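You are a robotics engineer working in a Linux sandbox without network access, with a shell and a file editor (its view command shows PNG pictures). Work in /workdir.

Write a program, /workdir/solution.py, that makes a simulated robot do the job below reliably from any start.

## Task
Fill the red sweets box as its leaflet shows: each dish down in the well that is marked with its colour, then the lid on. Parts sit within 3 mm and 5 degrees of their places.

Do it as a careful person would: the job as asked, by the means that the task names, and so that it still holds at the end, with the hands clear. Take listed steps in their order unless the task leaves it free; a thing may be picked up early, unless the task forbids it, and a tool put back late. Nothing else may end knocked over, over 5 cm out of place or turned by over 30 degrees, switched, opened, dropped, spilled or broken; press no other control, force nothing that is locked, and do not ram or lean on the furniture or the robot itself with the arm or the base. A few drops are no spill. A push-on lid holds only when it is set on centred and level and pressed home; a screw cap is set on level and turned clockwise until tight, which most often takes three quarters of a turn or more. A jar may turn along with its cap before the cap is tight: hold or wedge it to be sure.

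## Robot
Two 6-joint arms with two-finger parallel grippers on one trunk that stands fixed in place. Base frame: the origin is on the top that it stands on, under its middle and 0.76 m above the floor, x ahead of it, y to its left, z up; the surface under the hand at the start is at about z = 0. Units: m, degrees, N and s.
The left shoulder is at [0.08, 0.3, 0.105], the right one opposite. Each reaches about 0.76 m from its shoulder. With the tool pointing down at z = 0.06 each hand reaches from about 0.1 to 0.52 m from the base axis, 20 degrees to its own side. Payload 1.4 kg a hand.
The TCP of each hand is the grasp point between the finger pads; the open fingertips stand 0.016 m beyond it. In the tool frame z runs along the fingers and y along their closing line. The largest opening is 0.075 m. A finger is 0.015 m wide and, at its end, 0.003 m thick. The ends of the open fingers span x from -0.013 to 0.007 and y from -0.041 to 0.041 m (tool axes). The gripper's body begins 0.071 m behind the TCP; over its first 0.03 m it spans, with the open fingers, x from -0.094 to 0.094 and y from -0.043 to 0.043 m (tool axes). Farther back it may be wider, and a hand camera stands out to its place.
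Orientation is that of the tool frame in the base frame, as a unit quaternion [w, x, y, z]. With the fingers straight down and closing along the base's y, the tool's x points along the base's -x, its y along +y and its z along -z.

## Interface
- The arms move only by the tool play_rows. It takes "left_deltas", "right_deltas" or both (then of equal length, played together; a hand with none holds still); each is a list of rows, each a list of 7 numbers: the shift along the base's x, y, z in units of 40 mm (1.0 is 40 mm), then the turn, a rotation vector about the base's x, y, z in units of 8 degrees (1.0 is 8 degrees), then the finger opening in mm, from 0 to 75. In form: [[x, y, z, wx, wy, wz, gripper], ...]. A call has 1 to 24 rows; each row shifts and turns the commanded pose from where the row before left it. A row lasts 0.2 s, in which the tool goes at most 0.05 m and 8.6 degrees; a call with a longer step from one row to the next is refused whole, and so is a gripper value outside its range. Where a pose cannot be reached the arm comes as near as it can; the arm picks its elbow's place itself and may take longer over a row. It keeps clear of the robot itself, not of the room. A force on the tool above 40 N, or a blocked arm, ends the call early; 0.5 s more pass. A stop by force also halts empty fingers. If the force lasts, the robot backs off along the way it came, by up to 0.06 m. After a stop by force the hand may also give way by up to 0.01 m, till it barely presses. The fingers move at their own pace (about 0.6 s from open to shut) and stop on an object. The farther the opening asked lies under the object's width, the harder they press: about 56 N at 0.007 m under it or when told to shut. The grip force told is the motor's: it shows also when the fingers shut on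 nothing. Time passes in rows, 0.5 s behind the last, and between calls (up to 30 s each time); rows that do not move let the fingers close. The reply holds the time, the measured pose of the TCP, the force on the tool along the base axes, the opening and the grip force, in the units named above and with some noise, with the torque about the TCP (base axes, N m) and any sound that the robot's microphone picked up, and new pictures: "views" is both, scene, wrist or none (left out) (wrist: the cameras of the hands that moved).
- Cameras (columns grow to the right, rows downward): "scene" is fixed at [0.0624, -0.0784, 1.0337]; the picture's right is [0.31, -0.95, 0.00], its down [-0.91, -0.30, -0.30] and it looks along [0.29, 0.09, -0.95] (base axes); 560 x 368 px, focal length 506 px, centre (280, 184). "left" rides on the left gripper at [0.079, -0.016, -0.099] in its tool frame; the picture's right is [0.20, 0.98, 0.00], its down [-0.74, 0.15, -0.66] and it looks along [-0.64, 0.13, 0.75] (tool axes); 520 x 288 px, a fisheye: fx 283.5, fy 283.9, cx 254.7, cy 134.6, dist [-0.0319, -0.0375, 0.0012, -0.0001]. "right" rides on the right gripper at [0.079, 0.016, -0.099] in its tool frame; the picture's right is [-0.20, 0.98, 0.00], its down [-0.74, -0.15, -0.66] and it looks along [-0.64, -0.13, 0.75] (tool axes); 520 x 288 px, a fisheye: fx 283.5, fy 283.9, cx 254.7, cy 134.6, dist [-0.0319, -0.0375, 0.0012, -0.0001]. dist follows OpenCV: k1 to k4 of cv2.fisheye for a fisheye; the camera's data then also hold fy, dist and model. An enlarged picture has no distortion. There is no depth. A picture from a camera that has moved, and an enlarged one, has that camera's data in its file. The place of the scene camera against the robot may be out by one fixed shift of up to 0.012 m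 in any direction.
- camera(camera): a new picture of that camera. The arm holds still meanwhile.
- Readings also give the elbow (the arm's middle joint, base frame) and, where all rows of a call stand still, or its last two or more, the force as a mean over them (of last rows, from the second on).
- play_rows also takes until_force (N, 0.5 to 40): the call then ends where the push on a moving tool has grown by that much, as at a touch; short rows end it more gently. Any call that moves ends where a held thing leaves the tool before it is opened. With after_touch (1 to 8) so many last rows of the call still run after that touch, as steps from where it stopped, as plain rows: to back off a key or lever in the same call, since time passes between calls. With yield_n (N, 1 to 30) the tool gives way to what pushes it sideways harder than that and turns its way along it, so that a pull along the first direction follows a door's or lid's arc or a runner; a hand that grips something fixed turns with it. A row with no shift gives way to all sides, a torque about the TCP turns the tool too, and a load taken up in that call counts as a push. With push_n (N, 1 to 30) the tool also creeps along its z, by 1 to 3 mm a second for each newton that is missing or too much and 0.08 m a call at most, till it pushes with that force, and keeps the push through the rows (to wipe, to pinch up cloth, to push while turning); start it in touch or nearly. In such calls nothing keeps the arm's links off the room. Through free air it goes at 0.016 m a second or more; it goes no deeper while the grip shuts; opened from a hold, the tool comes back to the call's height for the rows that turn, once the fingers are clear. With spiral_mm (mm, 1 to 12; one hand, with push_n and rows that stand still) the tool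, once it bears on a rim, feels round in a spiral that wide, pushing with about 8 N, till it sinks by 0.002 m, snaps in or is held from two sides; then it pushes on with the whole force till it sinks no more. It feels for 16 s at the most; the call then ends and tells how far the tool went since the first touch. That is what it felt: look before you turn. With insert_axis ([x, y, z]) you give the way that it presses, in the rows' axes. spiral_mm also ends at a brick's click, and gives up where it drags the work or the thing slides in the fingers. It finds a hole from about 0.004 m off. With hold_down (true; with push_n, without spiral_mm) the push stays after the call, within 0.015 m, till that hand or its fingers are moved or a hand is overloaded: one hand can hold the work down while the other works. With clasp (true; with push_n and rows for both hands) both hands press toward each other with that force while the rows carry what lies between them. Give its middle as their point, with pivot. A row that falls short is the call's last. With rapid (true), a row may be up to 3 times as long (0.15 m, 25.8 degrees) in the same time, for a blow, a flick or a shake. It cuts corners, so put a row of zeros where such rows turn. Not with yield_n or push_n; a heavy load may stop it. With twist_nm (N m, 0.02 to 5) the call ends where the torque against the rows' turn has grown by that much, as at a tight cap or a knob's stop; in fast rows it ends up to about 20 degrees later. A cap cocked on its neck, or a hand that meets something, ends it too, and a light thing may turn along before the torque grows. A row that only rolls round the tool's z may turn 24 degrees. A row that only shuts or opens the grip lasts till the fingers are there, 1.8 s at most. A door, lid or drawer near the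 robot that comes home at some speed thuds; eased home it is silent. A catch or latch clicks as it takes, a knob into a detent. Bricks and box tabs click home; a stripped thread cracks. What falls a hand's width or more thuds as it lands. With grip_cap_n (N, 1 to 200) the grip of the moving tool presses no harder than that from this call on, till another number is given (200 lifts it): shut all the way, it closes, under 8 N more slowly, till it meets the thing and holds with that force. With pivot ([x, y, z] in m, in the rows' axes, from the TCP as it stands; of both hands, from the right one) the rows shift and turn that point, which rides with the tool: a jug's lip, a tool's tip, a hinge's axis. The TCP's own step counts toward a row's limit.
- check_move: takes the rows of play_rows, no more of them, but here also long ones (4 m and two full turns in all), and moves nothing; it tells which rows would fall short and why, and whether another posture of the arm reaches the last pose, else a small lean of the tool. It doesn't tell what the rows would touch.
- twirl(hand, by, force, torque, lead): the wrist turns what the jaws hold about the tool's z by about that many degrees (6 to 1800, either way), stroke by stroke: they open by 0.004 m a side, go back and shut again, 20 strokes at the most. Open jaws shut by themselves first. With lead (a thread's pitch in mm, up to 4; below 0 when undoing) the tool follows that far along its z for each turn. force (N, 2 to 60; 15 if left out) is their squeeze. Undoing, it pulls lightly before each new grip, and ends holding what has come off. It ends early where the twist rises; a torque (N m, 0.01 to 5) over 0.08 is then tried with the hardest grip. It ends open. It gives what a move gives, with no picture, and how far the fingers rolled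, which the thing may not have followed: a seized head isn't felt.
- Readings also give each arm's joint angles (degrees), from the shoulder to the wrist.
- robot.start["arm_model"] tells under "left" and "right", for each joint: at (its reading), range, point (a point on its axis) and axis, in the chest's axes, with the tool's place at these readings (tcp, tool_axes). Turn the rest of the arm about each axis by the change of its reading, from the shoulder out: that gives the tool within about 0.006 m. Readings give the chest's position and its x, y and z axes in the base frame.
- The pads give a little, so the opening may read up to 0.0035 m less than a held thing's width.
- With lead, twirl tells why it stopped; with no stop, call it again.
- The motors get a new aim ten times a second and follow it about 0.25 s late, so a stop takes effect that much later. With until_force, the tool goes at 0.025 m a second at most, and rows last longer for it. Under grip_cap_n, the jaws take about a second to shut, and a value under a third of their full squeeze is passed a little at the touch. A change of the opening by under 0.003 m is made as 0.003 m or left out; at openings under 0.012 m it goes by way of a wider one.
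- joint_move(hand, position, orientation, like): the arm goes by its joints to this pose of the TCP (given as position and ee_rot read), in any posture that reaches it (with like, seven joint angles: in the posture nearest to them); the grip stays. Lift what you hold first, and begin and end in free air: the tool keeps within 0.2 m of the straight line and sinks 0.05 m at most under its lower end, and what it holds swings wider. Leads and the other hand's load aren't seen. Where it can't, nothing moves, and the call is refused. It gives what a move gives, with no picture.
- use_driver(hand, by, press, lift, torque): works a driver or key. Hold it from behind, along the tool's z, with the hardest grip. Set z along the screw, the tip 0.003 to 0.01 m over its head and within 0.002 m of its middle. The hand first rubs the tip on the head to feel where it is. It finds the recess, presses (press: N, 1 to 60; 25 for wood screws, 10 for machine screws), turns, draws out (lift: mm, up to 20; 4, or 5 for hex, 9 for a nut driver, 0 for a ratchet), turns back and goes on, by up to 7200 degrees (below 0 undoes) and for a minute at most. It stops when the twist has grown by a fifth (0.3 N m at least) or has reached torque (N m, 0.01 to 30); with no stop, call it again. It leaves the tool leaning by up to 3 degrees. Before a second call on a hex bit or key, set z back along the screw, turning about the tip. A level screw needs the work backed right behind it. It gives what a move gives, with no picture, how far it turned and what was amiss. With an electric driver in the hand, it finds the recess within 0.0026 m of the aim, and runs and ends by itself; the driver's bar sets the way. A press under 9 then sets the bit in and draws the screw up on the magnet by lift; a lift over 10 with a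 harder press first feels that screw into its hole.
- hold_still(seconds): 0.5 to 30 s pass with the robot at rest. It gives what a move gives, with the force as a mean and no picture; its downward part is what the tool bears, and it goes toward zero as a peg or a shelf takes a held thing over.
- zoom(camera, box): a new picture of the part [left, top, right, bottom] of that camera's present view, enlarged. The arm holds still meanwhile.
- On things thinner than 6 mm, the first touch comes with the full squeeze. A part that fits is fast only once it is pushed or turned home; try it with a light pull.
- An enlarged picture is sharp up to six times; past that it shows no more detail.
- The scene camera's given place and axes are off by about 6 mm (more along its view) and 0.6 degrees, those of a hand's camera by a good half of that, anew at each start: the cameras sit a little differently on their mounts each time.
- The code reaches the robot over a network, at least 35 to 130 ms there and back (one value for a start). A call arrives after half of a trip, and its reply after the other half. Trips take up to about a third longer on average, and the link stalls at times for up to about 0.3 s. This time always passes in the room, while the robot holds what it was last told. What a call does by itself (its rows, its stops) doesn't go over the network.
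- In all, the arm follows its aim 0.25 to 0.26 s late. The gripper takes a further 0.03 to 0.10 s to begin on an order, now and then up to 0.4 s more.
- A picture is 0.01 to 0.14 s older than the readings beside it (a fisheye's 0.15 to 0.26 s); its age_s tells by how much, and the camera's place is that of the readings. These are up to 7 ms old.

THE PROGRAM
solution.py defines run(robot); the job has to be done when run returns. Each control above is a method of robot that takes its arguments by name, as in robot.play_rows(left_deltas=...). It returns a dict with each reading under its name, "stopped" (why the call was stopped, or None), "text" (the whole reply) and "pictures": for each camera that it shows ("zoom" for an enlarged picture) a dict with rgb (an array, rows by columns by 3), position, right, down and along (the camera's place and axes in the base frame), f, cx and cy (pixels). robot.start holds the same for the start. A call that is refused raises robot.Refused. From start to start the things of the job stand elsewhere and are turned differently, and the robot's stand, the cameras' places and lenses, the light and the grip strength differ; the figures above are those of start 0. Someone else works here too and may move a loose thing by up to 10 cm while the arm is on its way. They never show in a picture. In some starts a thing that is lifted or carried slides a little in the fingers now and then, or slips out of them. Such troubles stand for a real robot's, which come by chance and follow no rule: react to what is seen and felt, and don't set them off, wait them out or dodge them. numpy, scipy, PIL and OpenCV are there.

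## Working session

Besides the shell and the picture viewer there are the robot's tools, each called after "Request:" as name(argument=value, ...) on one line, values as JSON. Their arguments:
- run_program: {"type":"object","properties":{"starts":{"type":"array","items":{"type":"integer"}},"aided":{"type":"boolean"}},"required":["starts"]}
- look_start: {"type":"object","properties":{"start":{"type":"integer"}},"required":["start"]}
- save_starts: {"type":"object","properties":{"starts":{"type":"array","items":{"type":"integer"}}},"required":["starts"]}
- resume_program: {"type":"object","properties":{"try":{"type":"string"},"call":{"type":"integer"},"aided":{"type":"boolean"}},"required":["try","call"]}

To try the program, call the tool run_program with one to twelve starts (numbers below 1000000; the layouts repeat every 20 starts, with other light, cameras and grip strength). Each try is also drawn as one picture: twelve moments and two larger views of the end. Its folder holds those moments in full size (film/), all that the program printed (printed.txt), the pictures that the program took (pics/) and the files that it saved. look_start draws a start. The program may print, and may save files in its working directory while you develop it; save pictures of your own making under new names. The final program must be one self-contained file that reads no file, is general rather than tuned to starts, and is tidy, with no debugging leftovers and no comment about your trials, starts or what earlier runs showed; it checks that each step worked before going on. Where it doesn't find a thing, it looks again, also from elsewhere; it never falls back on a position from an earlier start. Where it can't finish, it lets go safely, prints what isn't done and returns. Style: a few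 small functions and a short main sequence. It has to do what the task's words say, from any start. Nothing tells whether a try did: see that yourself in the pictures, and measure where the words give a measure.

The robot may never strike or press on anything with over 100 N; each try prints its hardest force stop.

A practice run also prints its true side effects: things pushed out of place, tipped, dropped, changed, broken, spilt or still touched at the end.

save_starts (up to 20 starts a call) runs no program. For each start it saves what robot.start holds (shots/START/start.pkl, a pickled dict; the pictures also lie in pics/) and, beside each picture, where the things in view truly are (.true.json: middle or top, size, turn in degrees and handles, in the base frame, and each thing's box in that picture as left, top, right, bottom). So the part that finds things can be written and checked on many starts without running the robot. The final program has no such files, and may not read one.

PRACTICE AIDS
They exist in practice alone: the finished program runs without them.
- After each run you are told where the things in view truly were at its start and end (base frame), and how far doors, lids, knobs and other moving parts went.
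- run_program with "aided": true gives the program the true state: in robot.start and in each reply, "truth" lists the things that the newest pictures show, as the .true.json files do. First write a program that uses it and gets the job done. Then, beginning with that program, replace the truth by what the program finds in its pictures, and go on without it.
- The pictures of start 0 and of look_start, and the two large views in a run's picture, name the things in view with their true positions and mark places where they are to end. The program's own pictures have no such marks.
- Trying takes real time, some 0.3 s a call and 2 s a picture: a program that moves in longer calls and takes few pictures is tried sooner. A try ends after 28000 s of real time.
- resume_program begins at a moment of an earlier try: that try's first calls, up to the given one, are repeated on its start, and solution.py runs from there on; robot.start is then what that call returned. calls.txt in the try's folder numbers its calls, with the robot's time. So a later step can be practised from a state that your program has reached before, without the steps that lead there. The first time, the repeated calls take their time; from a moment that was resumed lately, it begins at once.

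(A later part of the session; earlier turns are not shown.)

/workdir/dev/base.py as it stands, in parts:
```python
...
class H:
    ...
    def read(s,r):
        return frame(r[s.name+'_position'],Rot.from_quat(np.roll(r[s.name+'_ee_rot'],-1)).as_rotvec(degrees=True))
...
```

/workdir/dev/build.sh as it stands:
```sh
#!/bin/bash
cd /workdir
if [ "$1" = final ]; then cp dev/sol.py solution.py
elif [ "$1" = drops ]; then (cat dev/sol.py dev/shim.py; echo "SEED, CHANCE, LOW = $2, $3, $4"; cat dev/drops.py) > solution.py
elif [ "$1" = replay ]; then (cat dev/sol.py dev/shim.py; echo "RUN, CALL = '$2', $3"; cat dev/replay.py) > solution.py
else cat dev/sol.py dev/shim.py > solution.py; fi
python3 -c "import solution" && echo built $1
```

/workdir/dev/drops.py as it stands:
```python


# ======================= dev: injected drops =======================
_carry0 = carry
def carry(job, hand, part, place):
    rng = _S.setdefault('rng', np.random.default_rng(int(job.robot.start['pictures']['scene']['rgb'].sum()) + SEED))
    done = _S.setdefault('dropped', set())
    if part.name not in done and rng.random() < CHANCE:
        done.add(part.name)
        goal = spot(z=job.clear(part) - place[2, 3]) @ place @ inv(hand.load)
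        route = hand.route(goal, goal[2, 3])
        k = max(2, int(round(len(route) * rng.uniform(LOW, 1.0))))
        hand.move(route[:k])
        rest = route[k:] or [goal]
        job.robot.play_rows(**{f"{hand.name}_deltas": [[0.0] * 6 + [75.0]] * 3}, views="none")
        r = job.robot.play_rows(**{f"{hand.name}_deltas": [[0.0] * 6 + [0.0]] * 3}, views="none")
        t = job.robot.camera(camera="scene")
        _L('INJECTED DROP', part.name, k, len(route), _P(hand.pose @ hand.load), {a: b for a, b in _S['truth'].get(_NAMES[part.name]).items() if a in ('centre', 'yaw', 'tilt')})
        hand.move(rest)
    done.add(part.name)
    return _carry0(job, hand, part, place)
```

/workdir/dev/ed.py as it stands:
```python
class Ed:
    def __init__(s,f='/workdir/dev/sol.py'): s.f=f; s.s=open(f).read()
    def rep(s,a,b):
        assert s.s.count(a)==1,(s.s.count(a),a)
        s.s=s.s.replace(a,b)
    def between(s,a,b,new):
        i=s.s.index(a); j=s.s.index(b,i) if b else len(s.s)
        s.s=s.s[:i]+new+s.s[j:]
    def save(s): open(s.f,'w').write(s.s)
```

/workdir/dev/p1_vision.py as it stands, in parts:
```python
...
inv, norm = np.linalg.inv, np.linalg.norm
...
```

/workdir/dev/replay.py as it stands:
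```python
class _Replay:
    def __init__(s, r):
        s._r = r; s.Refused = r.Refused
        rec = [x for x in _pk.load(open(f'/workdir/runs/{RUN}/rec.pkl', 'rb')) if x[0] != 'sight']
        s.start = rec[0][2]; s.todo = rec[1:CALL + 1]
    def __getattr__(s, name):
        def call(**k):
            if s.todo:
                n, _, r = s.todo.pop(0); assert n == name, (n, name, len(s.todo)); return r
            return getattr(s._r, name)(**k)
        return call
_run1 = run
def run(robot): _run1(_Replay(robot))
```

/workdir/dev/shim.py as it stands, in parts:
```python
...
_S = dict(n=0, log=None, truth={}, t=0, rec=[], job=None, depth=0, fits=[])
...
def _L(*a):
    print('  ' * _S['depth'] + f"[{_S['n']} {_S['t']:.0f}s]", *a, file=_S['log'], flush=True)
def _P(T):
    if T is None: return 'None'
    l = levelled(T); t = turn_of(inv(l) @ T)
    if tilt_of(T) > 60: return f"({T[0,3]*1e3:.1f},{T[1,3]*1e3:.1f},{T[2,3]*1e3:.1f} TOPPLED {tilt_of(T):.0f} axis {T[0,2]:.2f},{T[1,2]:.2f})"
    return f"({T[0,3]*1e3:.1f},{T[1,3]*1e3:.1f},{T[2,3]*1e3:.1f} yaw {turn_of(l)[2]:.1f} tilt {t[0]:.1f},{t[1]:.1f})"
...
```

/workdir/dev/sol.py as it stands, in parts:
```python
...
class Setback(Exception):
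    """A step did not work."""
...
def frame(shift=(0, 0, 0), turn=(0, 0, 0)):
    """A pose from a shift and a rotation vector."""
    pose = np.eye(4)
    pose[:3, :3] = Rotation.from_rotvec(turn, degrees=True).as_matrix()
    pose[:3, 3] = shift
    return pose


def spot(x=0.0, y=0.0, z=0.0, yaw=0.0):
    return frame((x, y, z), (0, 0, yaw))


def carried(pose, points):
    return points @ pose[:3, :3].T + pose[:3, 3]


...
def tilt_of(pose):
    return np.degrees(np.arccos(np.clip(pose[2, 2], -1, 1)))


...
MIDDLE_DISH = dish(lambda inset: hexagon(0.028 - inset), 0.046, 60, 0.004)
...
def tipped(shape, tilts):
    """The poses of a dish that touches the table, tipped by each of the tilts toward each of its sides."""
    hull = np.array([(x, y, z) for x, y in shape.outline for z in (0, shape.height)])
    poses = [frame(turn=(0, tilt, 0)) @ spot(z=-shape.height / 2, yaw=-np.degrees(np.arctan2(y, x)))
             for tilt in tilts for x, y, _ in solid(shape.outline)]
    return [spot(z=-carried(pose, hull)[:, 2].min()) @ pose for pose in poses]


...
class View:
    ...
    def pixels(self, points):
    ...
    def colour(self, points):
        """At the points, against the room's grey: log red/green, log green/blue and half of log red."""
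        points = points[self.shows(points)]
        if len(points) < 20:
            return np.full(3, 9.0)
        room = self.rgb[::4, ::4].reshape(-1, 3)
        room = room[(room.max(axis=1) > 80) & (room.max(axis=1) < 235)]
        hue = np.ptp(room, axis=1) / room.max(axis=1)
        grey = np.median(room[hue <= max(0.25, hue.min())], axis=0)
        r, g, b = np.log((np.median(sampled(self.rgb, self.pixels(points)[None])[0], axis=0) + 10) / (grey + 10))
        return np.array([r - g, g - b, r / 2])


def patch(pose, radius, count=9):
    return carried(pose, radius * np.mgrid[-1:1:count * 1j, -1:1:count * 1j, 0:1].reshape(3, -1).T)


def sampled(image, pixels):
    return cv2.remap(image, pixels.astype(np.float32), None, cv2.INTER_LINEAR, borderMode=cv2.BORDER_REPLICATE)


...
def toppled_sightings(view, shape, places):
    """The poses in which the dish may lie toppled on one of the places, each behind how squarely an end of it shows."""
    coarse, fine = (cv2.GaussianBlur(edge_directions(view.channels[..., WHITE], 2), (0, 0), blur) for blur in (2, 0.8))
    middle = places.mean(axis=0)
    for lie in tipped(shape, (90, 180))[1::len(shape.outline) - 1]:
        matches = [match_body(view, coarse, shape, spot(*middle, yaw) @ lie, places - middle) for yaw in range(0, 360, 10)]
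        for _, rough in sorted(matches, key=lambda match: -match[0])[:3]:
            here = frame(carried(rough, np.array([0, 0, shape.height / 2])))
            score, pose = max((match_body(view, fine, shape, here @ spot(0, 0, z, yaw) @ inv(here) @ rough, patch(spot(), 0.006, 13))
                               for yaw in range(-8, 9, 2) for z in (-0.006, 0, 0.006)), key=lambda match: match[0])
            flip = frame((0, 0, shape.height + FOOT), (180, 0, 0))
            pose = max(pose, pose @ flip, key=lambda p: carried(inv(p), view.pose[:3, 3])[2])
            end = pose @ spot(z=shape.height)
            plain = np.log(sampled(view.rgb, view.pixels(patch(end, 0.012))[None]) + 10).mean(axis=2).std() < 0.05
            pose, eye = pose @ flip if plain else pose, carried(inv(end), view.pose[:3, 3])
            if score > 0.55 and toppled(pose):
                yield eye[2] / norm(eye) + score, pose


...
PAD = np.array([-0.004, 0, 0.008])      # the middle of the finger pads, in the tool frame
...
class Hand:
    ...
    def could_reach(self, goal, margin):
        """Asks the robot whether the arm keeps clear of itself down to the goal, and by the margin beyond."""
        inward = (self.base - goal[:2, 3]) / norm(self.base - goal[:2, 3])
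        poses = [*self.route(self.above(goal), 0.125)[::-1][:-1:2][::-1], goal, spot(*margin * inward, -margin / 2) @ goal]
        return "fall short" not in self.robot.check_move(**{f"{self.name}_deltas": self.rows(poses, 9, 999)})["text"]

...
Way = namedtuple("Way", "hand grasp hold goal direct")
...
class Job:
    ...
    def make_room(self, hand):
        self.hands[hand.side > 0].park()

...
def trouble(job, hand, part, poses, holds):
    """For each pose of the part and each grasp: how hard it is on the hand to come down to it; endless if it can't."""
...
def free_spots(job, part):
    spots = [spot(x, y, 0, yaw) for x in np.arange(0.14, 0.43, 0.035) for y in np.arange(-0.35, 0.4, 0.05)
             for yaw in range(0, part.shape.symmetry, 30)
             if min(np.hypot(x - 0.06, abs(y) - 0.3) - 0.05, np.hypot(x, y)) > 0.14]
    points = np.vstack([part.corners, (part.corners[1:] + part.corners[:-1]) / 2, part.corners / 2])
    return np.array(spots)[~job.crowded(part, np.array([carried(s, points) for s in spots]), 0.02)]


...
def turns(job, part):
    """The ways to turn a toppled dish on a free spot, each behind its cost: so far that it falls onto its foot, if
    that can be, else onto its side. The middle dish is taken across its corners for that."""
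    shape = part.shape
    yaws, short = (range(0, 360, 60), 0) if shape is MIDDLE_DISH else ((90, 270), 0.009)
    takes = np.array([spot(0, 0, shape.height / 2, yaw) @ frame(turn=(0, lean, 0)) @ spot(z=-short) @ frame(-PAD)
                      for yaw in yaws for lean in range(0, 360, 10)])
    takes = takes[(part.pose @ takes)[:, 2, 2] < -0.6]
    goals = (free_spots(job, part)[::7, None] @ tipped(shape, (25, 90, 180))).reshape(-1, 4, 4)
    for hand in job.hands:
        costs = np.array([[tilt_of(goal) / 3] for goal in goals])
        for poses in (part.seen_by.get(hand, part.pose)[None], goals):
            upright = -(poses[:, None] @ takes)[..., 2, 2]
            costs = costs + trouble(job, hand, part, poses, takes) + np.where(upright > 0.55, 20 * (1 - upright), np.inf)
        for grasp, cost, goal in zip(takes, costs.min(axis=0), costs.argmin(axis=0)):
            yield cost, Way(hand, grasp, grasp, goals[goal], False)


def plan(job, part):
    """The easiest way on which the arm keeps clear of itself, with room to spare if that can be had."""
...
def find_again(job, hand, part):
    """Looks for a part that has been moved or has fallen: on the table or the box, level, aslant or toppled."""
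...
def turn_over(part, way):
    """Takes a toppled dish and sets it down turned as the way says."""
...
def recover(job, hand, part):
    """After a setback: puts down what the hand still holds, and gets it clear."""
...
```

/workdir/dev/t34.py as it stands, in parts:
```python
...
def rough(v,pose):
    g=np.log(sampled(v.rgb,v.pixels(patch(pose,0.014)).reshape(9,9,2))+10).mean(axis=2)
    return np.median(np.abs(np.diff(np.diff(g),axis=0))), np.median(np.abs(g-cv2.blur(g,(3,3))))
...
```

```bash
cd /workdir/dev; python3 - <<'E'
from ed import *
e=Ed()
e.rep('''            plain = np.log(sampled(view.rgb, view.pixels(patch(end, 0.012))[None]) + 10).mean(axis=2).std() < 0.05
            pose, eye = pose @ flip if plain else pose, carried(inv(end), view.pose[:3, 3])
''','''            pose, eye = pose if view.grain(patch(end, 0.014)) > 0.03 else pose @ flip, carried(inv(end), view.pose[:3, 3])
''')
e.rep('''        return np.array([r - g, g - b, r / 2])
''','''        return np.array([r - g, g - b, r / 2])

    def grain(self, points):
        """How uneven the brightness is over a patch, smooth shading aside."""
        brightness = np.log(sampled(self.rgb, self.pixels(points).reshape(9, 9, 2)) + 10).mean(axis=2)
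        return np.median(np.abs(np.diff(np.diff(brightness), axis=0)))
''')
e.rep('''        costs = np.array([[tilt_of(goal) / 3] for goal in goals])
''','''        costs = np.array([[tilt_of(goal) / 3 + 30 * np.hypot(goal[0, 3] - 0.3, abs(goal[1, 3]) - 0.2)] for goal in goals])
''')
e.save()
E
cat > topple.py <<'E'
_turns0 = turns
def _reverse(job, part, want):
    shape = part.shape
    yaws, short = (range(0, 360, 60), 0) if shape is MIDDLE_DISH else ((90, 270), 0.009)
    takes = np.array([spot(0, 0, shape.height / 2, yaw) @ frame(turn=(0, lean, 0)) @ spot(z=-short) @ frame(-PAD) for yaw in yaws for lean in range(0, 360, 10)])
    takes = takes[(part.pose @ takes)[:, 2, 2] < -0.6]
    goals = (free_spots(job, part)[::5, None] @ tipped(shape, (90, 180) if want > 90 else (90,))).reshape(-1, 4, 4)
    noise = _rng.uniform(0, 12, len(goals))
    for hand in job.hands:
        costs = np.array([[abs(want - tilt_of(goal)) / 3 + n] for goal, n in zip(goals, noise)])
        for poses in (part.seen_by.get(hand, part.pose)[None], goals):
            upright = -(poses[:, None] @ takes)[..., 2, 2]
            costs = costs + trouble(job, hand, part, poses, takes) + np.where(upright > 0.55, 20 * (1 - upright), np.inf)
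        for grasp, cost, goal in zip(takes, costs.min(axis=0), costs.argmin(axis=0)):
            yield cost, Way(hand, grasp, grasp, goals[goal], False)
def _lay(job, part, want):
    for _ in range(4):
        part.seen_by = {}
        for _ in range(3):
            for cost, way in sorted((c for c in _reverse(job, part, want) if c[0] < np.inf), key=lambda c: c[0]):
                job.make_room(way.hand); pose = part.seen_by.get(way.hand, part.pose)
                if way.hand.could_reach(pose @ way.grasp, .005) and way.hand.could_reach(way.goal @ way.grasp, .01): break
            else: raise Setback('no reverse way')
            part.pose = pose
            if way.hand in part.seen_by: break
            find_again(job, way.hand, part); part.seen_by[way.hand] = part.pose
        job.rough.pop(part, None)
        turn_over(part, way)
        if abs(tilt_of(part.pose) - want) < 10: return
_put0 = put_in
def put_in(job, part):
    global _rng
    if part.name == 'red':
        _rng = np.random.default_rng(SEED + int(job.robot.start['left_position'][2] * 1e4))
        _S['plan'] = {str(_rng.choice(['green', 'yellow', 'brown', 'orange', 'white'])): int(_rng.choice([90, 180, 180])), 'pink': int(_rng.choice([90, 90, 180]))}
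    if part.name in _S['plan']:
        _L('#### LAY', part.name, _S['plan'][part.name])
        try: _lay(job, part, _S['plan'][part.name])
        except Setback as e:
            print('lay failed', e)
            for hand in job.hands: recover(job, hand, part)
        _L('#### LAID', part.name, _P(part.pose)); print('laid', part.name, int(tilt_of(part.pose)), (part.pose[:2, 3] * 1e3).round())
        part.pose = spot(*(part.pose[:2, 3] + _rng.uniform(-.05, .05, 2)))
    return _put0(job, part)
E
python3 - <<'E'
p='/workdir/dev/build.sh'; s=open(p).read()
s=s.replace('else cat','''elif [ "$1" = topple ]; then (cat dev/sol.py dev/shim.py; echo "SEED = $2"; cat dev/topple.py) > solution.py
else cat''')
open(p,'w').write(s)
E
./build.sh topple 1
```

```text
built topple
```

Request:
run_program(starts=[1,3,5,6,7,8], aided=true)

```text
start 1: the program ran to its end; ended at 575 s after 365 calls; force stops 0; side effects: none; picture: runs/027_start1/film.png
truly, at the start (base frame, m): sweets box base middle [0.355, 0.0, 0.011], turned -90.0 degrees; coconut dish middle [0.166, 0.056, 0.015], turned -75.0 degrees; melon seed dish middle [0.417, 0.199, 0.015], turned -68.0 degrees; winter melon dish middle [0.265, 0.325, 0.015], turned -90.0 degrees; kumquat dish middle [0.182, 0.201, 0.015], turned -45.0 degrees; tamarind dish middle [0.345, 0.34, 0.015], turned -91.0 degrees; ginger dish middle [0.466, 0.342, 0.015], turned -105.0 degrees; lotus seed dish middle [0.47, -0.165, 0.023], turned -80.0 degrees; sweets box lid middle [0.283, -0.276, 0.041], turned -101.0 degrees; sweets box leaflet middle [0.619, 0.02, 0.133], turned -90.0 degrees
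truly, at the end (base frame, m): sweets box base middle [0.355, 0.0, 0.011], turned -90.0 degrees; coconut dish middle [0.419, 0.0, 0.027], turned -90.0 degrees; melon seed dish middle [0.387, 0.056, 0.027], turned -30.0 degrees; winter melon dish middle [0.323, 0.056, 0.027], turned 30.0 degrees; kumquat dish middle [0.29, 0.001, 0.027], turned 90.0 degrees; tamarind dish middle [0.323, -0.056, 0.027], turned 150.0 degrees; ginger dish middle [0.388, -0.055, 0.027], turned -150.0 degrees; lotus seed dish middle [0.355, 0.0, 0.035], turned -90.0 degrees; sweets box lid middle [0.354, -0.001, 0.053], turned -90.0 degrees
lay failed the fingers missed it
laid orange 90 [265. 167.]
brown: it is not where it was
lay failed the fingers do not get round it
laid pink 1 [ 476. -164.]
The box is filled and closed.
calls 365 cpu 113

start 3: the program ran to its end; ended at 378 s after 304 calls; force stops 0; side effects: none; picture: runs/027_start3/film.png
truly, at the start (base frame, m): sweets box base middle [0.307, 0.005, 0.011], turned -4.0 degrees; coconut dish middle [0.205, 0.2, 0.015], turned -92.0 degrees; melon seed dish middle [0.448, 0.199, 0.015], turned -84.0 degrees; winter melon dish middle [0.193, 0.319, 0.015], turned 157.0 degrees; kumquat dish middle [0.339, 0.2, 0.015], turned -85.0 degrees; tamarind dish middle [0.332, 0.33, 0.015], turned -67.0 degrees; ginger dish middle [0.433, 0.351, 0.015], turned -77.0 degrees; lotus seed dish middle [0.492, -0.165, 0.023], turned -84.0 degrees; sweets box lid middle [0.301, -0.318, 0.041], turned -95.0 degrees; sweets box leaflet middle [0.614, 0.115, 0.133], turned -89.0 degrees
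truly, at the end (base frame, m): sweets box base middle [0.307, 0.005, 0.011], turned -4.0 degrees; coconut dish middle [0.311, 0.069, 0.027], turned -4.0 degrees; melon seed dish middle [0.254, 0.041, 0.027], turned 56.0 degrees; winter melon dish middle [0.249, -0.023, 0.027], turned 116.0 degrees; kumquat dish middle [0.302, -0.059, 0.027], turned 176.0 degrees; tamarind dish middle [0.36, -0.031, 0.027], turned -124.0 degrees; ginger dish middle [0.365, 0.035, 0.027], turned -64.0 degrees; lotus seed dish middle [0.307, 0.005, 0.035], turned -64.0 degrees; sweets box lid middle [0.306, 0.005, 0.053], turned -64.0 degrees
lay failed no reverse way
laid green 0 [191. 316.]
lay failed the fingers do not get round it
laid pink 1 [ 486. -175.]
The box is filled and closed.
calls 304 cpu 43

start 5: the program ran to its end; ended at 397 s after 304 calls; force stops 0; side effects: none; picture: runs/027_start5/film.png
truly, at the start (base frame, m): sweets box base middle [0.355, 0.0, 0.011], turned -90.0 degrees; coconut dish middle [0.139, 0.106, 0.015], turned -70.0 degrees; melon seed dish middle [0.466, 0.195, 0.015], turned -100.0 degrees; winter melon dish middle [0.203, 0.342, 0.015], turned 4.0 degrees; kumquat dish middle [0.348, 0.202, 0.015], turned -79.0 degrees; tamarind dish middle [0.349, 0.334, 0.015], turned -74.0 degrees; ginger dish middle [0.46, 0.34, 0.015], turned -102.0 degrees; lotus seed dish middle [0.47, -0.165, 0.023], turned -80.0 degrees; sweets box lid middle [0.293, -0.311, 0.041], turned -106.0 degrees; sweets box leaflet middle [0.62, 0.036, 0.133], turned -91.0 degrees; dining chair middle [0.55, 0.403, -0.342], turned 0.0 degrees
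truly, at the end (base frame, m): sweets box base middle [0.355, 0.0, 0.011], turned -90.0 degrees; coconut dish middle [0.419, -0.001, 0.027], turned -90.0 degrees; melon seed dish middle [0.387, 0.055, 0.027], turned -30.0 degrees; winter melon dish middle [0.322, 0.056, 0.027], turned 30.0 degrees; kumquat dish middle [0.291, 0.0, 0.027], turned 90.0 degrees; tamarind dish middle [0.322, -0.055, 0.027], turned 150.0 degrees; ginger dish middle [0.386, -0.056, 0.027], turned -150.0 degrees; lotus seed dish middle [0.355, 0.0, 0.035], turned -90.0 degrees; sweets box lid middle [0.354, -0.001, 0.053], turned -30.0 degrees
lay failed no reverse way
laid white 0 [136.  96.]
lay failed the fingers do not get round it
laid pink 0 [ 471. -163.]
The box is filled and closed.
calls 304 cpu 41

start 6: the program ran to its end; ended at 365 s after 267 calls; force stops 0; side effects: none; picture: runs/027_start6/film.png
truly, at the start (base frame, m): sweets box base middle [0.355, 0.0, 0.011], turned -90.0 degrees; coconut dish middle [0.162, 0.013, 0.015], turned -178.0 degrees; melon seed dish middle [0.449, 0.202, 0.015], turned -81.0 degrees; winter melon dish middle [0.196, 0.268, 0.015], turned 123.0 degrees; kumquat dish middle [0.358, 0.195, 0.015], turned -82.0 degrees; tamarind dish middle [0.323, 0.324, 0.015], turned -85.0 degrees; ginger dish middle [0.495, 0.343, 0.015], turned -82.0 degrees; lotus seed dish middle [0.47, -0.165, 0.023], turned -80.0 degrees; sweets box lid middle [0.314, -0.296, 0.041], turned -85.0 degrees; sweets box leaflet middle [0.631, 0.025, 0.133], turned -88.0 degrees
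truly, at the end (base frame, m): sweets box base middle [0.355, 0.0, 0.011], turned -90.0 degrees; coconut dish middle [0.419, 0.0, 0.027], turned -91.0 degrees; melon seed dish middle [0.387, 0.055, 0.027], turned -30.0 degrees; winter melon dish middle [0.323, 0.056, 0.027], turned 30.0 degrees; kumquat dish middle [0.291, 0.001, 0.027], turned 90.0 degrees; tamarind dish middle [0.322, -0.056, 0.027], turned 150.0 degrees; ginger dish middle [0.387, -0.056, 0.027], turned -150.0 degrees; lotus seed dish middle [0.355, 0.0, 0.035], turned -90.0 degrees; sweets box lid middle [0.354, 0.0, 0.053], turned -30.0 degrees
lay failed no reverse way
laid yellow 0 [497. 351.]
lay failed the fingers do not get round it
laid pink 0 [ 470. -161.]
The box is filled and closed.
calls 267 cpu 47

start 7: the program ran to its end; ended at 842 s after 483 calls; force stops 1, the hardest at 40 N; side effects: none; picture: runs/027_start7/film.png
truly, at the start (base frame, m): sweets box base middle [0.355, 0.0, 0.011], turned -90.0 degrees; coconut dish middle [0.213, 0.269, 0.015], turned -163.0 degrees; melon seed dish middle [0.441, 0.191, 0.015], turned -86.0 degrees; winter melon dish middle [0.173, 0.384, 0.015], turned -159.0 degrees; kumquat dish middle [0.364, 0.207, 0.015], turned -89.0 degrees; tamarind dish middle [0.339, 0.348, 0.015], turned -94.0 degrees; ginger dish middle [0.491, 0.352, 0.015], turned -105.0 degrees; lotus seed dish middle [0.471, -0.165, 0.023], turned -81.0 degrees; sweets box lid middle [0.302, -0.291, 0.041], turned -97.0 degrees; sweets box leaflet middle [0.626, 0.024, 0.133], turned -92.0 degrees
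truly, at the end (base frame, m): sweets box base middle [0.361, -0.026, 0.011], turned -94.0 degrees; coconut dish middle [0.425, -0.031, 0.027], turned -94.0 degrees; melon seed dish middle [0.398, 0.027, 0.027], turned -34.0 degrees; winter melon dish middle [0.333, 0.032, 0.027], turned 26.0 degrees; kumquat dish middle [0.297, -0.02, 0.027], turned 85.0 degrees; tamarind dish middle [0.324, -0.078, 0.027], turned 145.0 degrees; ginger dish middle [0.39, -0.084, 0.027], turned -154.0 degrees; lotus seed dish middle [0.361, -0.025, 0.035], turned -34.0 degrees; sweets box lid middle [0.36, -0.026, 0.053], turned -94.0 degrees
laid brown 179 [280. 200.]
lay failed the fingers missed it
laid pink 3 [ 501. -189.]
The box is filled and closed.
calls 483 cpu 167

start 8: the program ran to its end; ended at 849 s after 437 calls; force stops 1, the hardest at 41 N; side effects: none; picture: runs/027_start8/film.png
truly, at the start (base frame, m): sweets box base middle [0.355, 0.0, 0.011], turned -90.0 degrees; coconut dish middle [0.163, -0.003, 0.015], turned -50.0 degrees; melon seed dish middle [0.445, 0.2, 0.015], turned -94.0 degrees; winter melon dish middle [0.195, 0.379, 0.015], turned 96.0 degrees; kumquat dish middle [0.261, 0.206, 0.015], turned -102.0 degrees; tamarind dish middle [0.302, 0.346, 0.015], turned -87.0 degrees; ginger dish middle [0.459, 0.338, 0.015], turned -98.0 degrees; lotus seed dish middle [0.466, -0.165, 0.023], turned -84.0 degrees; sweets box lid middle [0.274, -0.271, 0.041], turned -98.0 degrees; sweets box leaflet middle [0.624, 0.04, 0.133], turned -93.0 degrees
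truly, at the end (base frame, m): sweets box base middle [0.355, 0.0, 0.011], turned -90.0 degrees; coconut dish middle [0.419, 0.0, 0.027], turned -90.0 degrees; melon seed dish middle [0.387, 0.055, 0.027], turned -30.0 degrees; winter melon dish middle [0.323, 0.055, 0.027], turned 30.0 degrees; tamarind dish middle [0.302, 0.346, 0.015], turned -87.0 degrees; ginger dish middle [0.301, -0.272, 0.086], turned 178.0 degrees; lotus seed dish middle [0.466, -0.165, 0.023], turned -84.0 degrees; sweets box lid middle [0.255, -0.271, 0.041], turned -97.0 degrees
orange: it is not where it was
lay failed no reverse way
laid yellow 89 [ 334. -338.]
yellow: the fingers missed it
yellow: it is not where it was
yellow: it or the box is not to be found
Not in place: yellow, brown, pink, lid.
calls 437 cpu 196
```

```bash
cd /workdir; cat > dev/tl.sh <<'E'
#!/bin/bash
# log of the turning steps
awk '/> turn_over/{on=1} /< bring|SETBACK bring|#### LAID|> find_again|> bring/{on=0} {if(on || /####|< find_again|SETBACK turn|< plan.*(TOPPLED|tilt -?[12][0-9])/) print}' /workdir/runs/$1/log.txt | sed -E "s/'size'.*//; s/^ *//; s/\{'name': '[a-z ]*', //; s/ +/ /g; s/the force on the tool changed.*/touch/" | grep -v "\] check " | cut -c1-${2:-190}
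E
chmod +x dev/tl.sh; dev/tl.sh 027_start7
```

```text
[217 263s] #### LAY brown 180
[222 271s] < find_again ('(337.2,348.6,-2.1 yaw -4.8 tilt 0.9,-0.4)', 'centre': [0.339, 0.348, 0.015], 
[224 271s] > turn_over 
[225 276s] left 16 rows d [ 63.9 -33.2 -46.7] [ 25.5 -21.2 72.8] -> [335. 307.5 100.3] F [1.2, -0.1, 0.3] gap 0.0751 
[226 280s] left 4 rows d [ 0.8 26.8 -75.5] [-0.6 0.7 -0.2] -> [334.9 333.2 23.3] F [0.4, -0.7, 0.7] gap 0.0751 {'until_force': 12} 
[227 281s] left 3 rows d [0. 0. 0.] [0. 0. 0.] -> [335.4 333.3 22.9] F [1.6, -0.1, 0.0] gap 0.0556 
[228 286s] left 21 rows d [42.6 27.2 40.8] [-89.3 -18.8 -18.9] -> [376.8 361.1 62. ] F [0.5, 0.9, 0.4] gap 0.0556 
[229 288s] left 1 rows d [ 0. 0. -25.] [0. 0. 0.] -> [376.6 360.7 43. ] F [-0.6, 0.5, 1.7] gap 0.0556 {'until_force': 8} 
[230 289s] left 3 rows d [0. 0. 0.] [0. 0. 0.] -> [377. 360.5 42.2] F [0.3, 0.9, 1.3] gap 0.0745 
[231 290s] left 2 rows d [-14.3 34.5 25.1] [-0.4 0. 0. ] -> [366.9 384.9 64.5] F [0.6, 1.2, 0.0] gap 0.0745 stopped in row 2 (left hand): the arm was blocked; the commanded pose is now the m
[245 325s] < find_again ('(389.4,355.8,29.9 TOPPLED 90 axis -0.07,1.00)', 'centre': [0.386, 0.368, 0.03], 
[247 325s] > turn_over 
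[248 345s] left 24 rows d [-17.8 -73.2 10.7] [-14.4 -14.1 166.2] -> [373.8 340.8 152.8] F [1.5, 0.1, 1.1] gap 0.0745 stops so far: 1
[249 347s] left 6 rows d [ -3.2 -13.3 -41.2] [ 5.8 -6.1 29.7] -> [369.5 326.5 111. ] F [0.6, 0.1, -0.1] gap 0.0745 stops so far: 1
[250 351s] left 4 rows d [ 14.6 29.9 -70.4] [-0.3 0.1 0. ] -> [383.8 357.8 41.9] F [-0.3, 0.1, 0.5] gap 0.0745 {'until_force': 12} stops so far: 1
[251 352s] left 3 rows d [0. 0. 0.] [0. 0. 0.] -> [384. 357.3 41.2] F [0.5, -1.0, 0.2] gap 0.0556 stops so far: 1
[252 358s] left 24 rows d [-52.7 -74.9 110.5] [ -22.6 32.1 -104.8] -> [330.8 282. 150.3] F [1.0, -0.2, -1.5] gap 0.0556 stops so far: 1
[253 363s] left 24 rows d [-49.8 -94.8 -25.3] [ 67.7 -1.7 -113.9] -> [281.7 185.5 122.6] F [0.2, 1.1, -1.1] gap 0.0556 stops so far: 1
[254 364s] left 3 rows d [ -6.7 3.4 -75.8] [4.1 8. 0.2] -> [272.9 191. 48.2] F [-0.1, -0.6, -0.6] gap 0.0556 stops so far: 1
[255 365s] left 1 rows d [ 0. 0. -25.] [-0. 0. -0.] -> [273.1 191.4 44.4] F [-1.4, -1.5, 3.4] gap 0.0556 {'until_force': 8} stopped in row 1 (left hand): touch
[256 367s] left 3 rows d [0. 0. 0.] [0. 0. 0.] -> [272.4 192.3 47. ] F [-2.3, 0.4, 5.2] gap 0.0748 stops so far: 1
[257 368s] left 2 rows d [-17. -30.2 28.7] [ 0.3 -0.4 -0. ] -> [258.3 161.4 74.7] F [-1.0, 1.1, 0.8] gap 0.0751 stops so far: 1
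[257 368s] #### LAID brown (280.0,200.0,30.0 TOPPLED 180 axis 0.00,0.00)
[273 411s] < find_again ('(273.2,211.9,24.0 TOPPLED 180 axis 0.00,0.00)', 'centre': [0.264, 0.205, 0.015], 
[277 432s] < plan right direct=False grasp yaw -90 lean 40 goal (293.0,192.5,29.9 TOPPLED 90 axis -0.87,0.50)
[290 471s] < find_again ('(268.2,211.9,30.0 TOPPLED 180 axis 0.00,0.00)', 'centre': [0.264, 0.205, 0.015], 
[292 471s] < plan right direct=False grasp yaw -90 lean 40 goal (293.0,192.5,29.9 TOPPLED 90 axis -0.87,0.50)
[292 471s] > turn_over 
[293 489s] right 18 rows d [ 72.6 25.9 -40. ] [ 2.2 -32.6 93.2] -> [250.9 173.1 105.4] F [-0.3, 1.0, 1.2] gap 0.0751 stops so far: 1
[294 493s] right 4 rows d [ 11.1 26.3 -77.3] [-0.2 0.2 0.4] -> [262.3 200.5 27.1] F [-1.5, -2.4, 0.8] gap 0.0751 {'until_force': 12} stops so far: 1
[295 494s] right 3 rows d [0. 0. 0.] [0. 0. 0.] -> [262. 200.7 27.2] F [-0.5, -1.5, -0.1] gap 0.0556 stops so far: 1
[296 500s] right 24 rows d [ 23.6 -12. 125.4] [ -3.7 83.7 -66.4] -> [285.6 187.7 145.1] F [3.0, 2.5, -0.8] gap 0.0556 stops so far: 1
[297 501s] right 3 rows d [ 0. 0. -88.] [-0. 0. 0.] -> [285.3 191.3 76. ] F [1.1, -0.5, 2.2] gap 0.0556 stopped in row 3 (right hand): the force on the tool passed its limit at 40 N (the rea
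[298 502s] right 1 rows d [ 0. 0. -25.] [-0. -0. -0.] -> [285.3 191.2 76.4] F [-1.5, -0.3, 0.0] gap 0.0556 {'until_force': 8} stopped in row 1 (right hand): touch
[299 504s] right 3 rows d [0. 0. 0.] [0. 0. 0.] -> [288. 195.1 81.9] F [1.2, 1.5, 3.4] gap 0.0745 stops so far: 2, the hardest at 40 N
[300 504s] right 2 rows d [ 21.6 -30.4 25.1] [ 0. -0.1 -0. ] -> [306.4 163.6 103.9] F [1.3, 4.5, 0.6] gap 0.0748 stops so far: 2, the hardest at 40 N
[304 514s] < plan left direct=False grasp yaw -90 lean 50 goal (245.0,143.7,12.6 yaw -30.0 tilt -21.7,-12.5)
[316 549s] < find_again ('(320.8,199.8,23.9 TOPPLED 90 axis -0.83,0.56)', 'centre': [0.3, 0.204, 0.03], 
[320 569s] < plan right direct=False grasp yaw 90 lean -70 goal (245.0,143.7,12.6 yaw -30.0 tilt -21.7,-12.5)
[333 606s] < find_again ('(313.5,204.3,29.9 TOPPLED 90 axis -0.88,0.47)', 'centre': [0.3, 0.204, 0.03], 
[335 606s] < plan right direct=False grasp yaw 90 lean -60 goal (245.0,143.7,12.6 yaw -30.0 tilt -21.7,-12.5)
[335 606s] > turn_over 
[336 622s] right 24 rows d [ -5.7 -56.7 10.1] [-32.5 -27.6 140. ] -> [212.8 80.1 153.4] F [-0.6, 1.7, 0.3] gap 0.0751 stops so far: 2, the hardest at 40 N
[337 624s] right 8 rows d [ 51.4 119.7 -31.9] [-7.5 -8.6 31.9] -> [262.8 199.2 122.2] F [-1.3, -2.3, -0.7] gap 0.0751 stops so far: 2, the hardest at 40 N
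[338 629s] right 4 rows d [ 29.1 7.2 -75.2] [-0.2 -0.3 0.4] -> [291.5 206.3 47.3] F [0.0, 2.5, -0.2] gap 0.0751 {'until_force': 12} stops so far: 2, the hardest at 40 N
[339 630s] right 3 rows d [0. 0. 0.] [0. 0. 0.] -> [292.8 206.6 46.5] F [-0.4, 0.5, 0.0] gap 0.0564 stops so far: 2, the hardest at 40 N
[340 635s] right 21 rows d [-56.2 -67.6 13. ] [ 51.5 33.3 -62.8] -> [232.8 138.1 58.4] F [0.2, 0.5, 0.1] gap 0.0564 stops so far: 2, the hardest at 40 N
[341 636s] right 1 rows d [ 0. 0. -25.] [-0. 0. 0.] -> [236.6 142.6 38.5] F [-1.1, -1.6, 3.7] gap 0.0564 {'until_force': 8} stops so far: 2, the hardest at 40 N
[342 638s] right 3 rows d [0. 0. 0.] [0. 0. 0.] -> [236.8 142.8 38.8] F [0.4, 0.3, 0.7] gap 0.0751 stops so far: 2, the hardest at 40 N
[343 639s] right 2 rows d [-19.8 -21.5 34.2] [-0. 0. 0.] -> [215. 118. 66.6] F [0.2, 1.2, 0.6] gap 0.0751 stops so far: 2, the hardest at 40 N
[382 681s] #### LAY pink 90
[393 700s] < find_again ('(482.2,-161.7,2.2 yaw 8.8 tilt -1.2,-2.3)', 'centre': [0.471, -0.165, 0.023], 
[399 715s] < find_again ('(472.1,-163.0,-0.8 yaw 7.8 tilt -0.6,-0.9)', 'centre': [0.471, -0.165, 0.023], 
[402 720s] > turn_over 
[403 726s] left 24 rows d [ 196.2 -340.1 10.7] [ 18.8 -22.2 -73.4] -> [313.3 113.1 152.2] F [0.1, 0.6, 0.4] gap 0.0751 stops so far: 2, the hardest at 40 N
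[404 730s] left 17 rows d [ 137.4 -238.1 -55.6] [ -9.8 -16.7 -51. ] -> [ 450.7 -126.6 97.2] F [-0.6, 1.4, 0.3] gap 0.0751 stops so far: 2, the hardest at 40 N
[405 734s] left 4 rows d [ 25. -28. -68.6] [-0.5 0.1 -0. ] -> [ 469. -148.7 24.3] F [-2.4, 2.4, 0.6] gap 0.0751 {'until_force': 12} stops so far: 2, the hardest at 40 N
[406 736s] left 3 rows d [0. 0. 0.] [0. 0. 0.] -> [ 469.4 -148.7 23.9] F [-1.2, 1.0, 5.0] gap 0.0 stops so far: 2, the hardest at 40 N
[406 736s] ! SETBACK turn_over the fingers missed it
[407 738s] left 3 rows d [0. 0. 0.] [0. 0. 0.] -> [ 469.1 -147.4 23.8] F [1.1, -0.7, 1.9] gap 0.01 stops so far: 2, the hardest at 40 N
[408 739s] left 2 rows d [-0. 0. 50.] [ 0. 0. -0.] -> [ 477.5 -153.1 75.4] F [0.6, 0.3, -0.7] gap 0.01 stops so far: 2, the hardest at 40 N
[417 759s] < find_again ('(500.7,-189.3,3.4 yaw 24.7 tilt -2.2,-1.7)', 'centre': [0.49, -0.192, 0.023], 
[418 759s] #### LAID pink (500.6,-189.5,3.5 yaw 24.4 tilt -2.5,-1.7)
```

```bash
cd /workdir; dev/tl.sh 027_start8
```

```text
[113 181s] < find_again ('(162.8,218.7,1.6 yaw -7.1 tilt 0.4,0.2)', 'centre': [0.166, 0.222, 0.015], 
[185 267s] #### LAY yellow 180
[189 272s] < find_again ('(461.7,339.6,-1.3 yaw -6.8 tilt 0.6,-1.5)', 'centre': [0.459, 0.338, 0.015], 
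[195 272s] > turn_over 
[196 279s] left 22 rows d [ 76.9 -36.7 -45.2] [ 52.8 31.2 -95.5] -> [455.6 293.6 99. ] F [-1.5, 1.1, 0.5] gap 0.075 
[197 283s] left 4 rows d [ 4.1 35.4 -68.3] [ 0.2 -0.4 0. ] -> [458.8 329.3 31.5] F [1.9, -2.0, 0.6] gap 0.075 {'until_force': 12} 
[198 284s] left 3 rows d [0. 0. 0.] [0. 0. 0.] -> [458.4 329.8 31.1] F [0.8, -0.3, 1.7] gap 0.0558 
[199 290s] left 24 rows d [-227.4 -135. 99.2] [-45.5 -62.1 72.8] -> [231.4 194.6 128.7] F [0.4, -1.1, -0.7] gap 0.0558 
[200 291s] left 3 rows d [ 0. 0. -68.3] [ 0. -0. -0.] -> [230.9 193.5 60.3] F [-0.1, -0.4, -0.7] gap 0.0558 
[201 292s] left 1 rows d [ 0. 0. -25.] [ 0. -0. 0.] -> [233.6 196.6 38.7] F [-1.5, -1.2, 4.7] gap 0.0558 {'until_force': 8} 
[202 294s] left 3 rows d [0. 0. 0.] [0. 0. 0.] -> [233.7 196.4 37.2] F [0.0, -0.8, -0.5] gap 0.0747 
[203 295s] left 2 rows d [-29.1 -17.7 29.4] [ 0.3 0.5 -0. ] -> [203.9 178.9 65.8] F [0.0, 0.5, -0.8] gap 0.0747 
[204 300s] left 24 rows d [-76.8 288.9 77.3] [-42.3 12.9 78.8] -> [126.4 467.4 143.6] F [0.6, 1.5, 1.1] gap 0.0747 
[205 301s] left 1 rows d [ -7.1 -17.8 0. ] [0. 0. 0.] -> [119.5 450.2 144.1] F [-0.3, 1.3, 1.1] gap 0.0747 
[220 340s] < find_again ('(289.5,203.3,23.9 TOPPLED 90 axis -1.00,0.03)', 'centre': [0.263, 0.2, 0.03], 
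[222 340s] > turn_over 
[223 355s] right 12 rows d [117. 48.2 -23.1] [25.8 10.2 35.7] -> [279.9 171.9 120.8] F [0.1, -1.1, 0.3] gap 0.0745 
[224 359s] right 4 rows d [ -6.7 23.2 -79.5] [-0.2 0.3 0.1] -> [273. 194.6 41.3] F [-1.0, -0.7, 0.8] gap 0.0745 {'until_force': 12} 
[225 361s] right 3 rows d [0. 0. 0.] [0. 0. 0.] -> [274. 195.3 41.3] F [0.8, -0.5, 0.3] gap 0.0555 
[226 366s] right 24 rows d [ -2.1 -380.2 111.1] [ -0.3 -0.7 -67.9] -> [ 270.8 -185.4 149.5] F [1.7, 0.4, -1.1] gap 0.0555 
[227 368s] right 9 rows d [ -0.6 -114.1 -85. ] [ -0. 0.1 -20.4] -> [ 289.1 -294.5 86.9] F [-4.4, -4.4, 21.1] gap 0.0555 
[228 370s] right 1 rows d [-17.8 -4.5 -19.6] [-2.7 5.9 0.2] -> [ 293.1 -290. 89.6] F [-3.3, -1.7, 8.1] gap 0.0555 stopped in row 1 (right hand): the force on the tool passed its limit at 41 
[229 370s] right 2 rows d [-21.8 -9. -22.3] [-4.8 7.2 -0.7] -> [ 290.4 -290.7 85.4] F [1.3, 0.9, 15.2] gap 0.0555 stops so far: 1, the hardest at 41 N
[230 372s] right 1 rows d [ 0. 0. -25.] [ 0. 0. -0.] -> [ 293.5 -287.8 90.1] F [-1.8, -0.7, 2.3] gap 0.0555 {'until_force': 8} stopped in row 1 (right hand): touch
[231 373s] right 3 rows d [0. 0. 0.] [0. 0. 0.] -> [ 294.9 -289.7 89.9] F [0.5, 0.0, 2.5] gap 0.0742 stops so far: 1, the hardest at 41 N
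[232 374s] right 2 rows d [-27. -11.5 34.2] [ 0. 0. -0.] -> [ 264. -302.2 118.8] F [-0.6, 0.6, -0.7] gap 0.0745 stops so far: 1, the hardest at 41 N
[246 408s] < find_again ('(333.6,-337.7,23.9 TOPPLED 90 axis 0.00,1.00)', 'centre': [0.305, -0.276, 0.088], 
[246 408s] #### LAID yellow (333.6,-337.7,23.9 TOPPLED 90 axis 0.00,1.00)
[262 465s] < find_again ('(463.1,-444.6,24.0 TOPPLED 180 axis 0.00,0.00)', 'centre': [0.331, -0.267, 0.091], 
[264 465s] < plan right direct=False grasp yaw -90 lean 40 goal (315.0,-215.0,29.9 TOPPLED 90 axis 0.00,1.00)
[264 465s] > turn_over 
[265 483s] right 20 rows d [ 53. -157.6 -45.7] [-19.4 -13.6 113.4] -> [ 420.5 -444.4 97. ] F [0.3, -0.7, 1.6] gap 0.0745 stops so far: 1, the hardest at 41 N
[266 487s] right 4 rows d [ 28.6 -0.7 -75.2] [-0.1 -0.4 0.2] -> [ 448.8 -445. 21.3] F [0.0, 0.3, 0.9] gap 0.0745 {'until_force': 12} stops so far: 1, the hardest at 41 N
[267 489s] right 3 rows d [0. 0. 0.] [0. 0. 0.] -> [ 449.4 -446.2 21.4] F [0.3, -0.4, 0.7] gap 0.0 stops so far: 1, the hardest at 41 N
[267 489s] ! SETBACK turn_over the fingers missed it
[281 524s] < find_again ('(394.1,-342.0,23.9 TOPPLED 90 axis 1.00,-0.03)', 'centre': [0.331, -0.278, 0.088], 
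[284 524s] < plan right direct=False grasp yaw 90 lean -90 goal (315.0,-215.0,29.9 TOPPLED 90 axis 0.00,1.00)
```

```bash
cd /workdir && ls dev runs | head -100 && wc -l dev/sol.py dev/sol_v8.py && cat dev/build.sh
```

```text
dev:
ba.py
ba2.py
ba_raw.pkl
ba_zoom.pkl
base.py
build.sh
calib.pkl
crop.py
dbg.py
drops.py
ed.py
ev.py
evbox.py
evfit.py
evsight.py
evsurvey.py
feats.pkl
geo1.pkl
geo1.py
kin.py
look_set.py
mkset.py
ov.py
p1_vision.py
probe.py
replay.py
resight.py
resight2.py
shim.py
slide.py
slide2.py
sol.py
sol_v1.py
sol_v2.py
sol_v3.py
sol_v4.py
sol_v5.py
sol_v6.py
sol_v7.py
sol_v8.py
stress.py
sum.sh
t1.py
t10.py
t11.py
t12.py
t13.py
t14.py
t15.py
t16.py
t17.py
t18.py
t19.py
t2.py
t20.py
t21.py
t22.py
t23.py
t24.py
t25.py
t26.py
t27.py
t28.py
t29.py
t3.py
t30.py
t31.py
t32.py
t33.py
t34.py
t35.py
t4.py
t5.py
t6.py
t7.py
t8.py
t9.py
tl.sh
tmp
topple.py
tplan.py
var
vis0.py

runs:
002_start1
003_start6
004_start6
005_start0
005_start14
005_start3
005_start8
006_start1
007_start4
008_start1
008_start5
009_start1
010_start1
010_start4
  1065 dev/sol.py
   965 dev/sol_v8.py
  2030 total
#!/bin/bash
cd /workdir
if [ "$1" = final ]; then cp dev/sol.py solution.py
elif [ "$1" = drops ]; then (cat dev/sol.py dev/shim.py; echo "SEED, CHANCE, LOW = $2, $3, $4"; cat dev/drops.py) > solution.py
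elif [ "$1" = replay ]; then (cat dev/sol.py dev/shim.py; echo "RUN, CALL = '$2', $3"; cat dev/replay.py) > solution.py
elif [ "$1" = topple ]; then (cat dev/sol.py dev/shim.py; echo "SEED = $2"; cat dev/topple.py) > solution.py
else cat dev/sol.py dev/shim.py > solution.py; fi
python3 -c "import solution" && echo built $1
```

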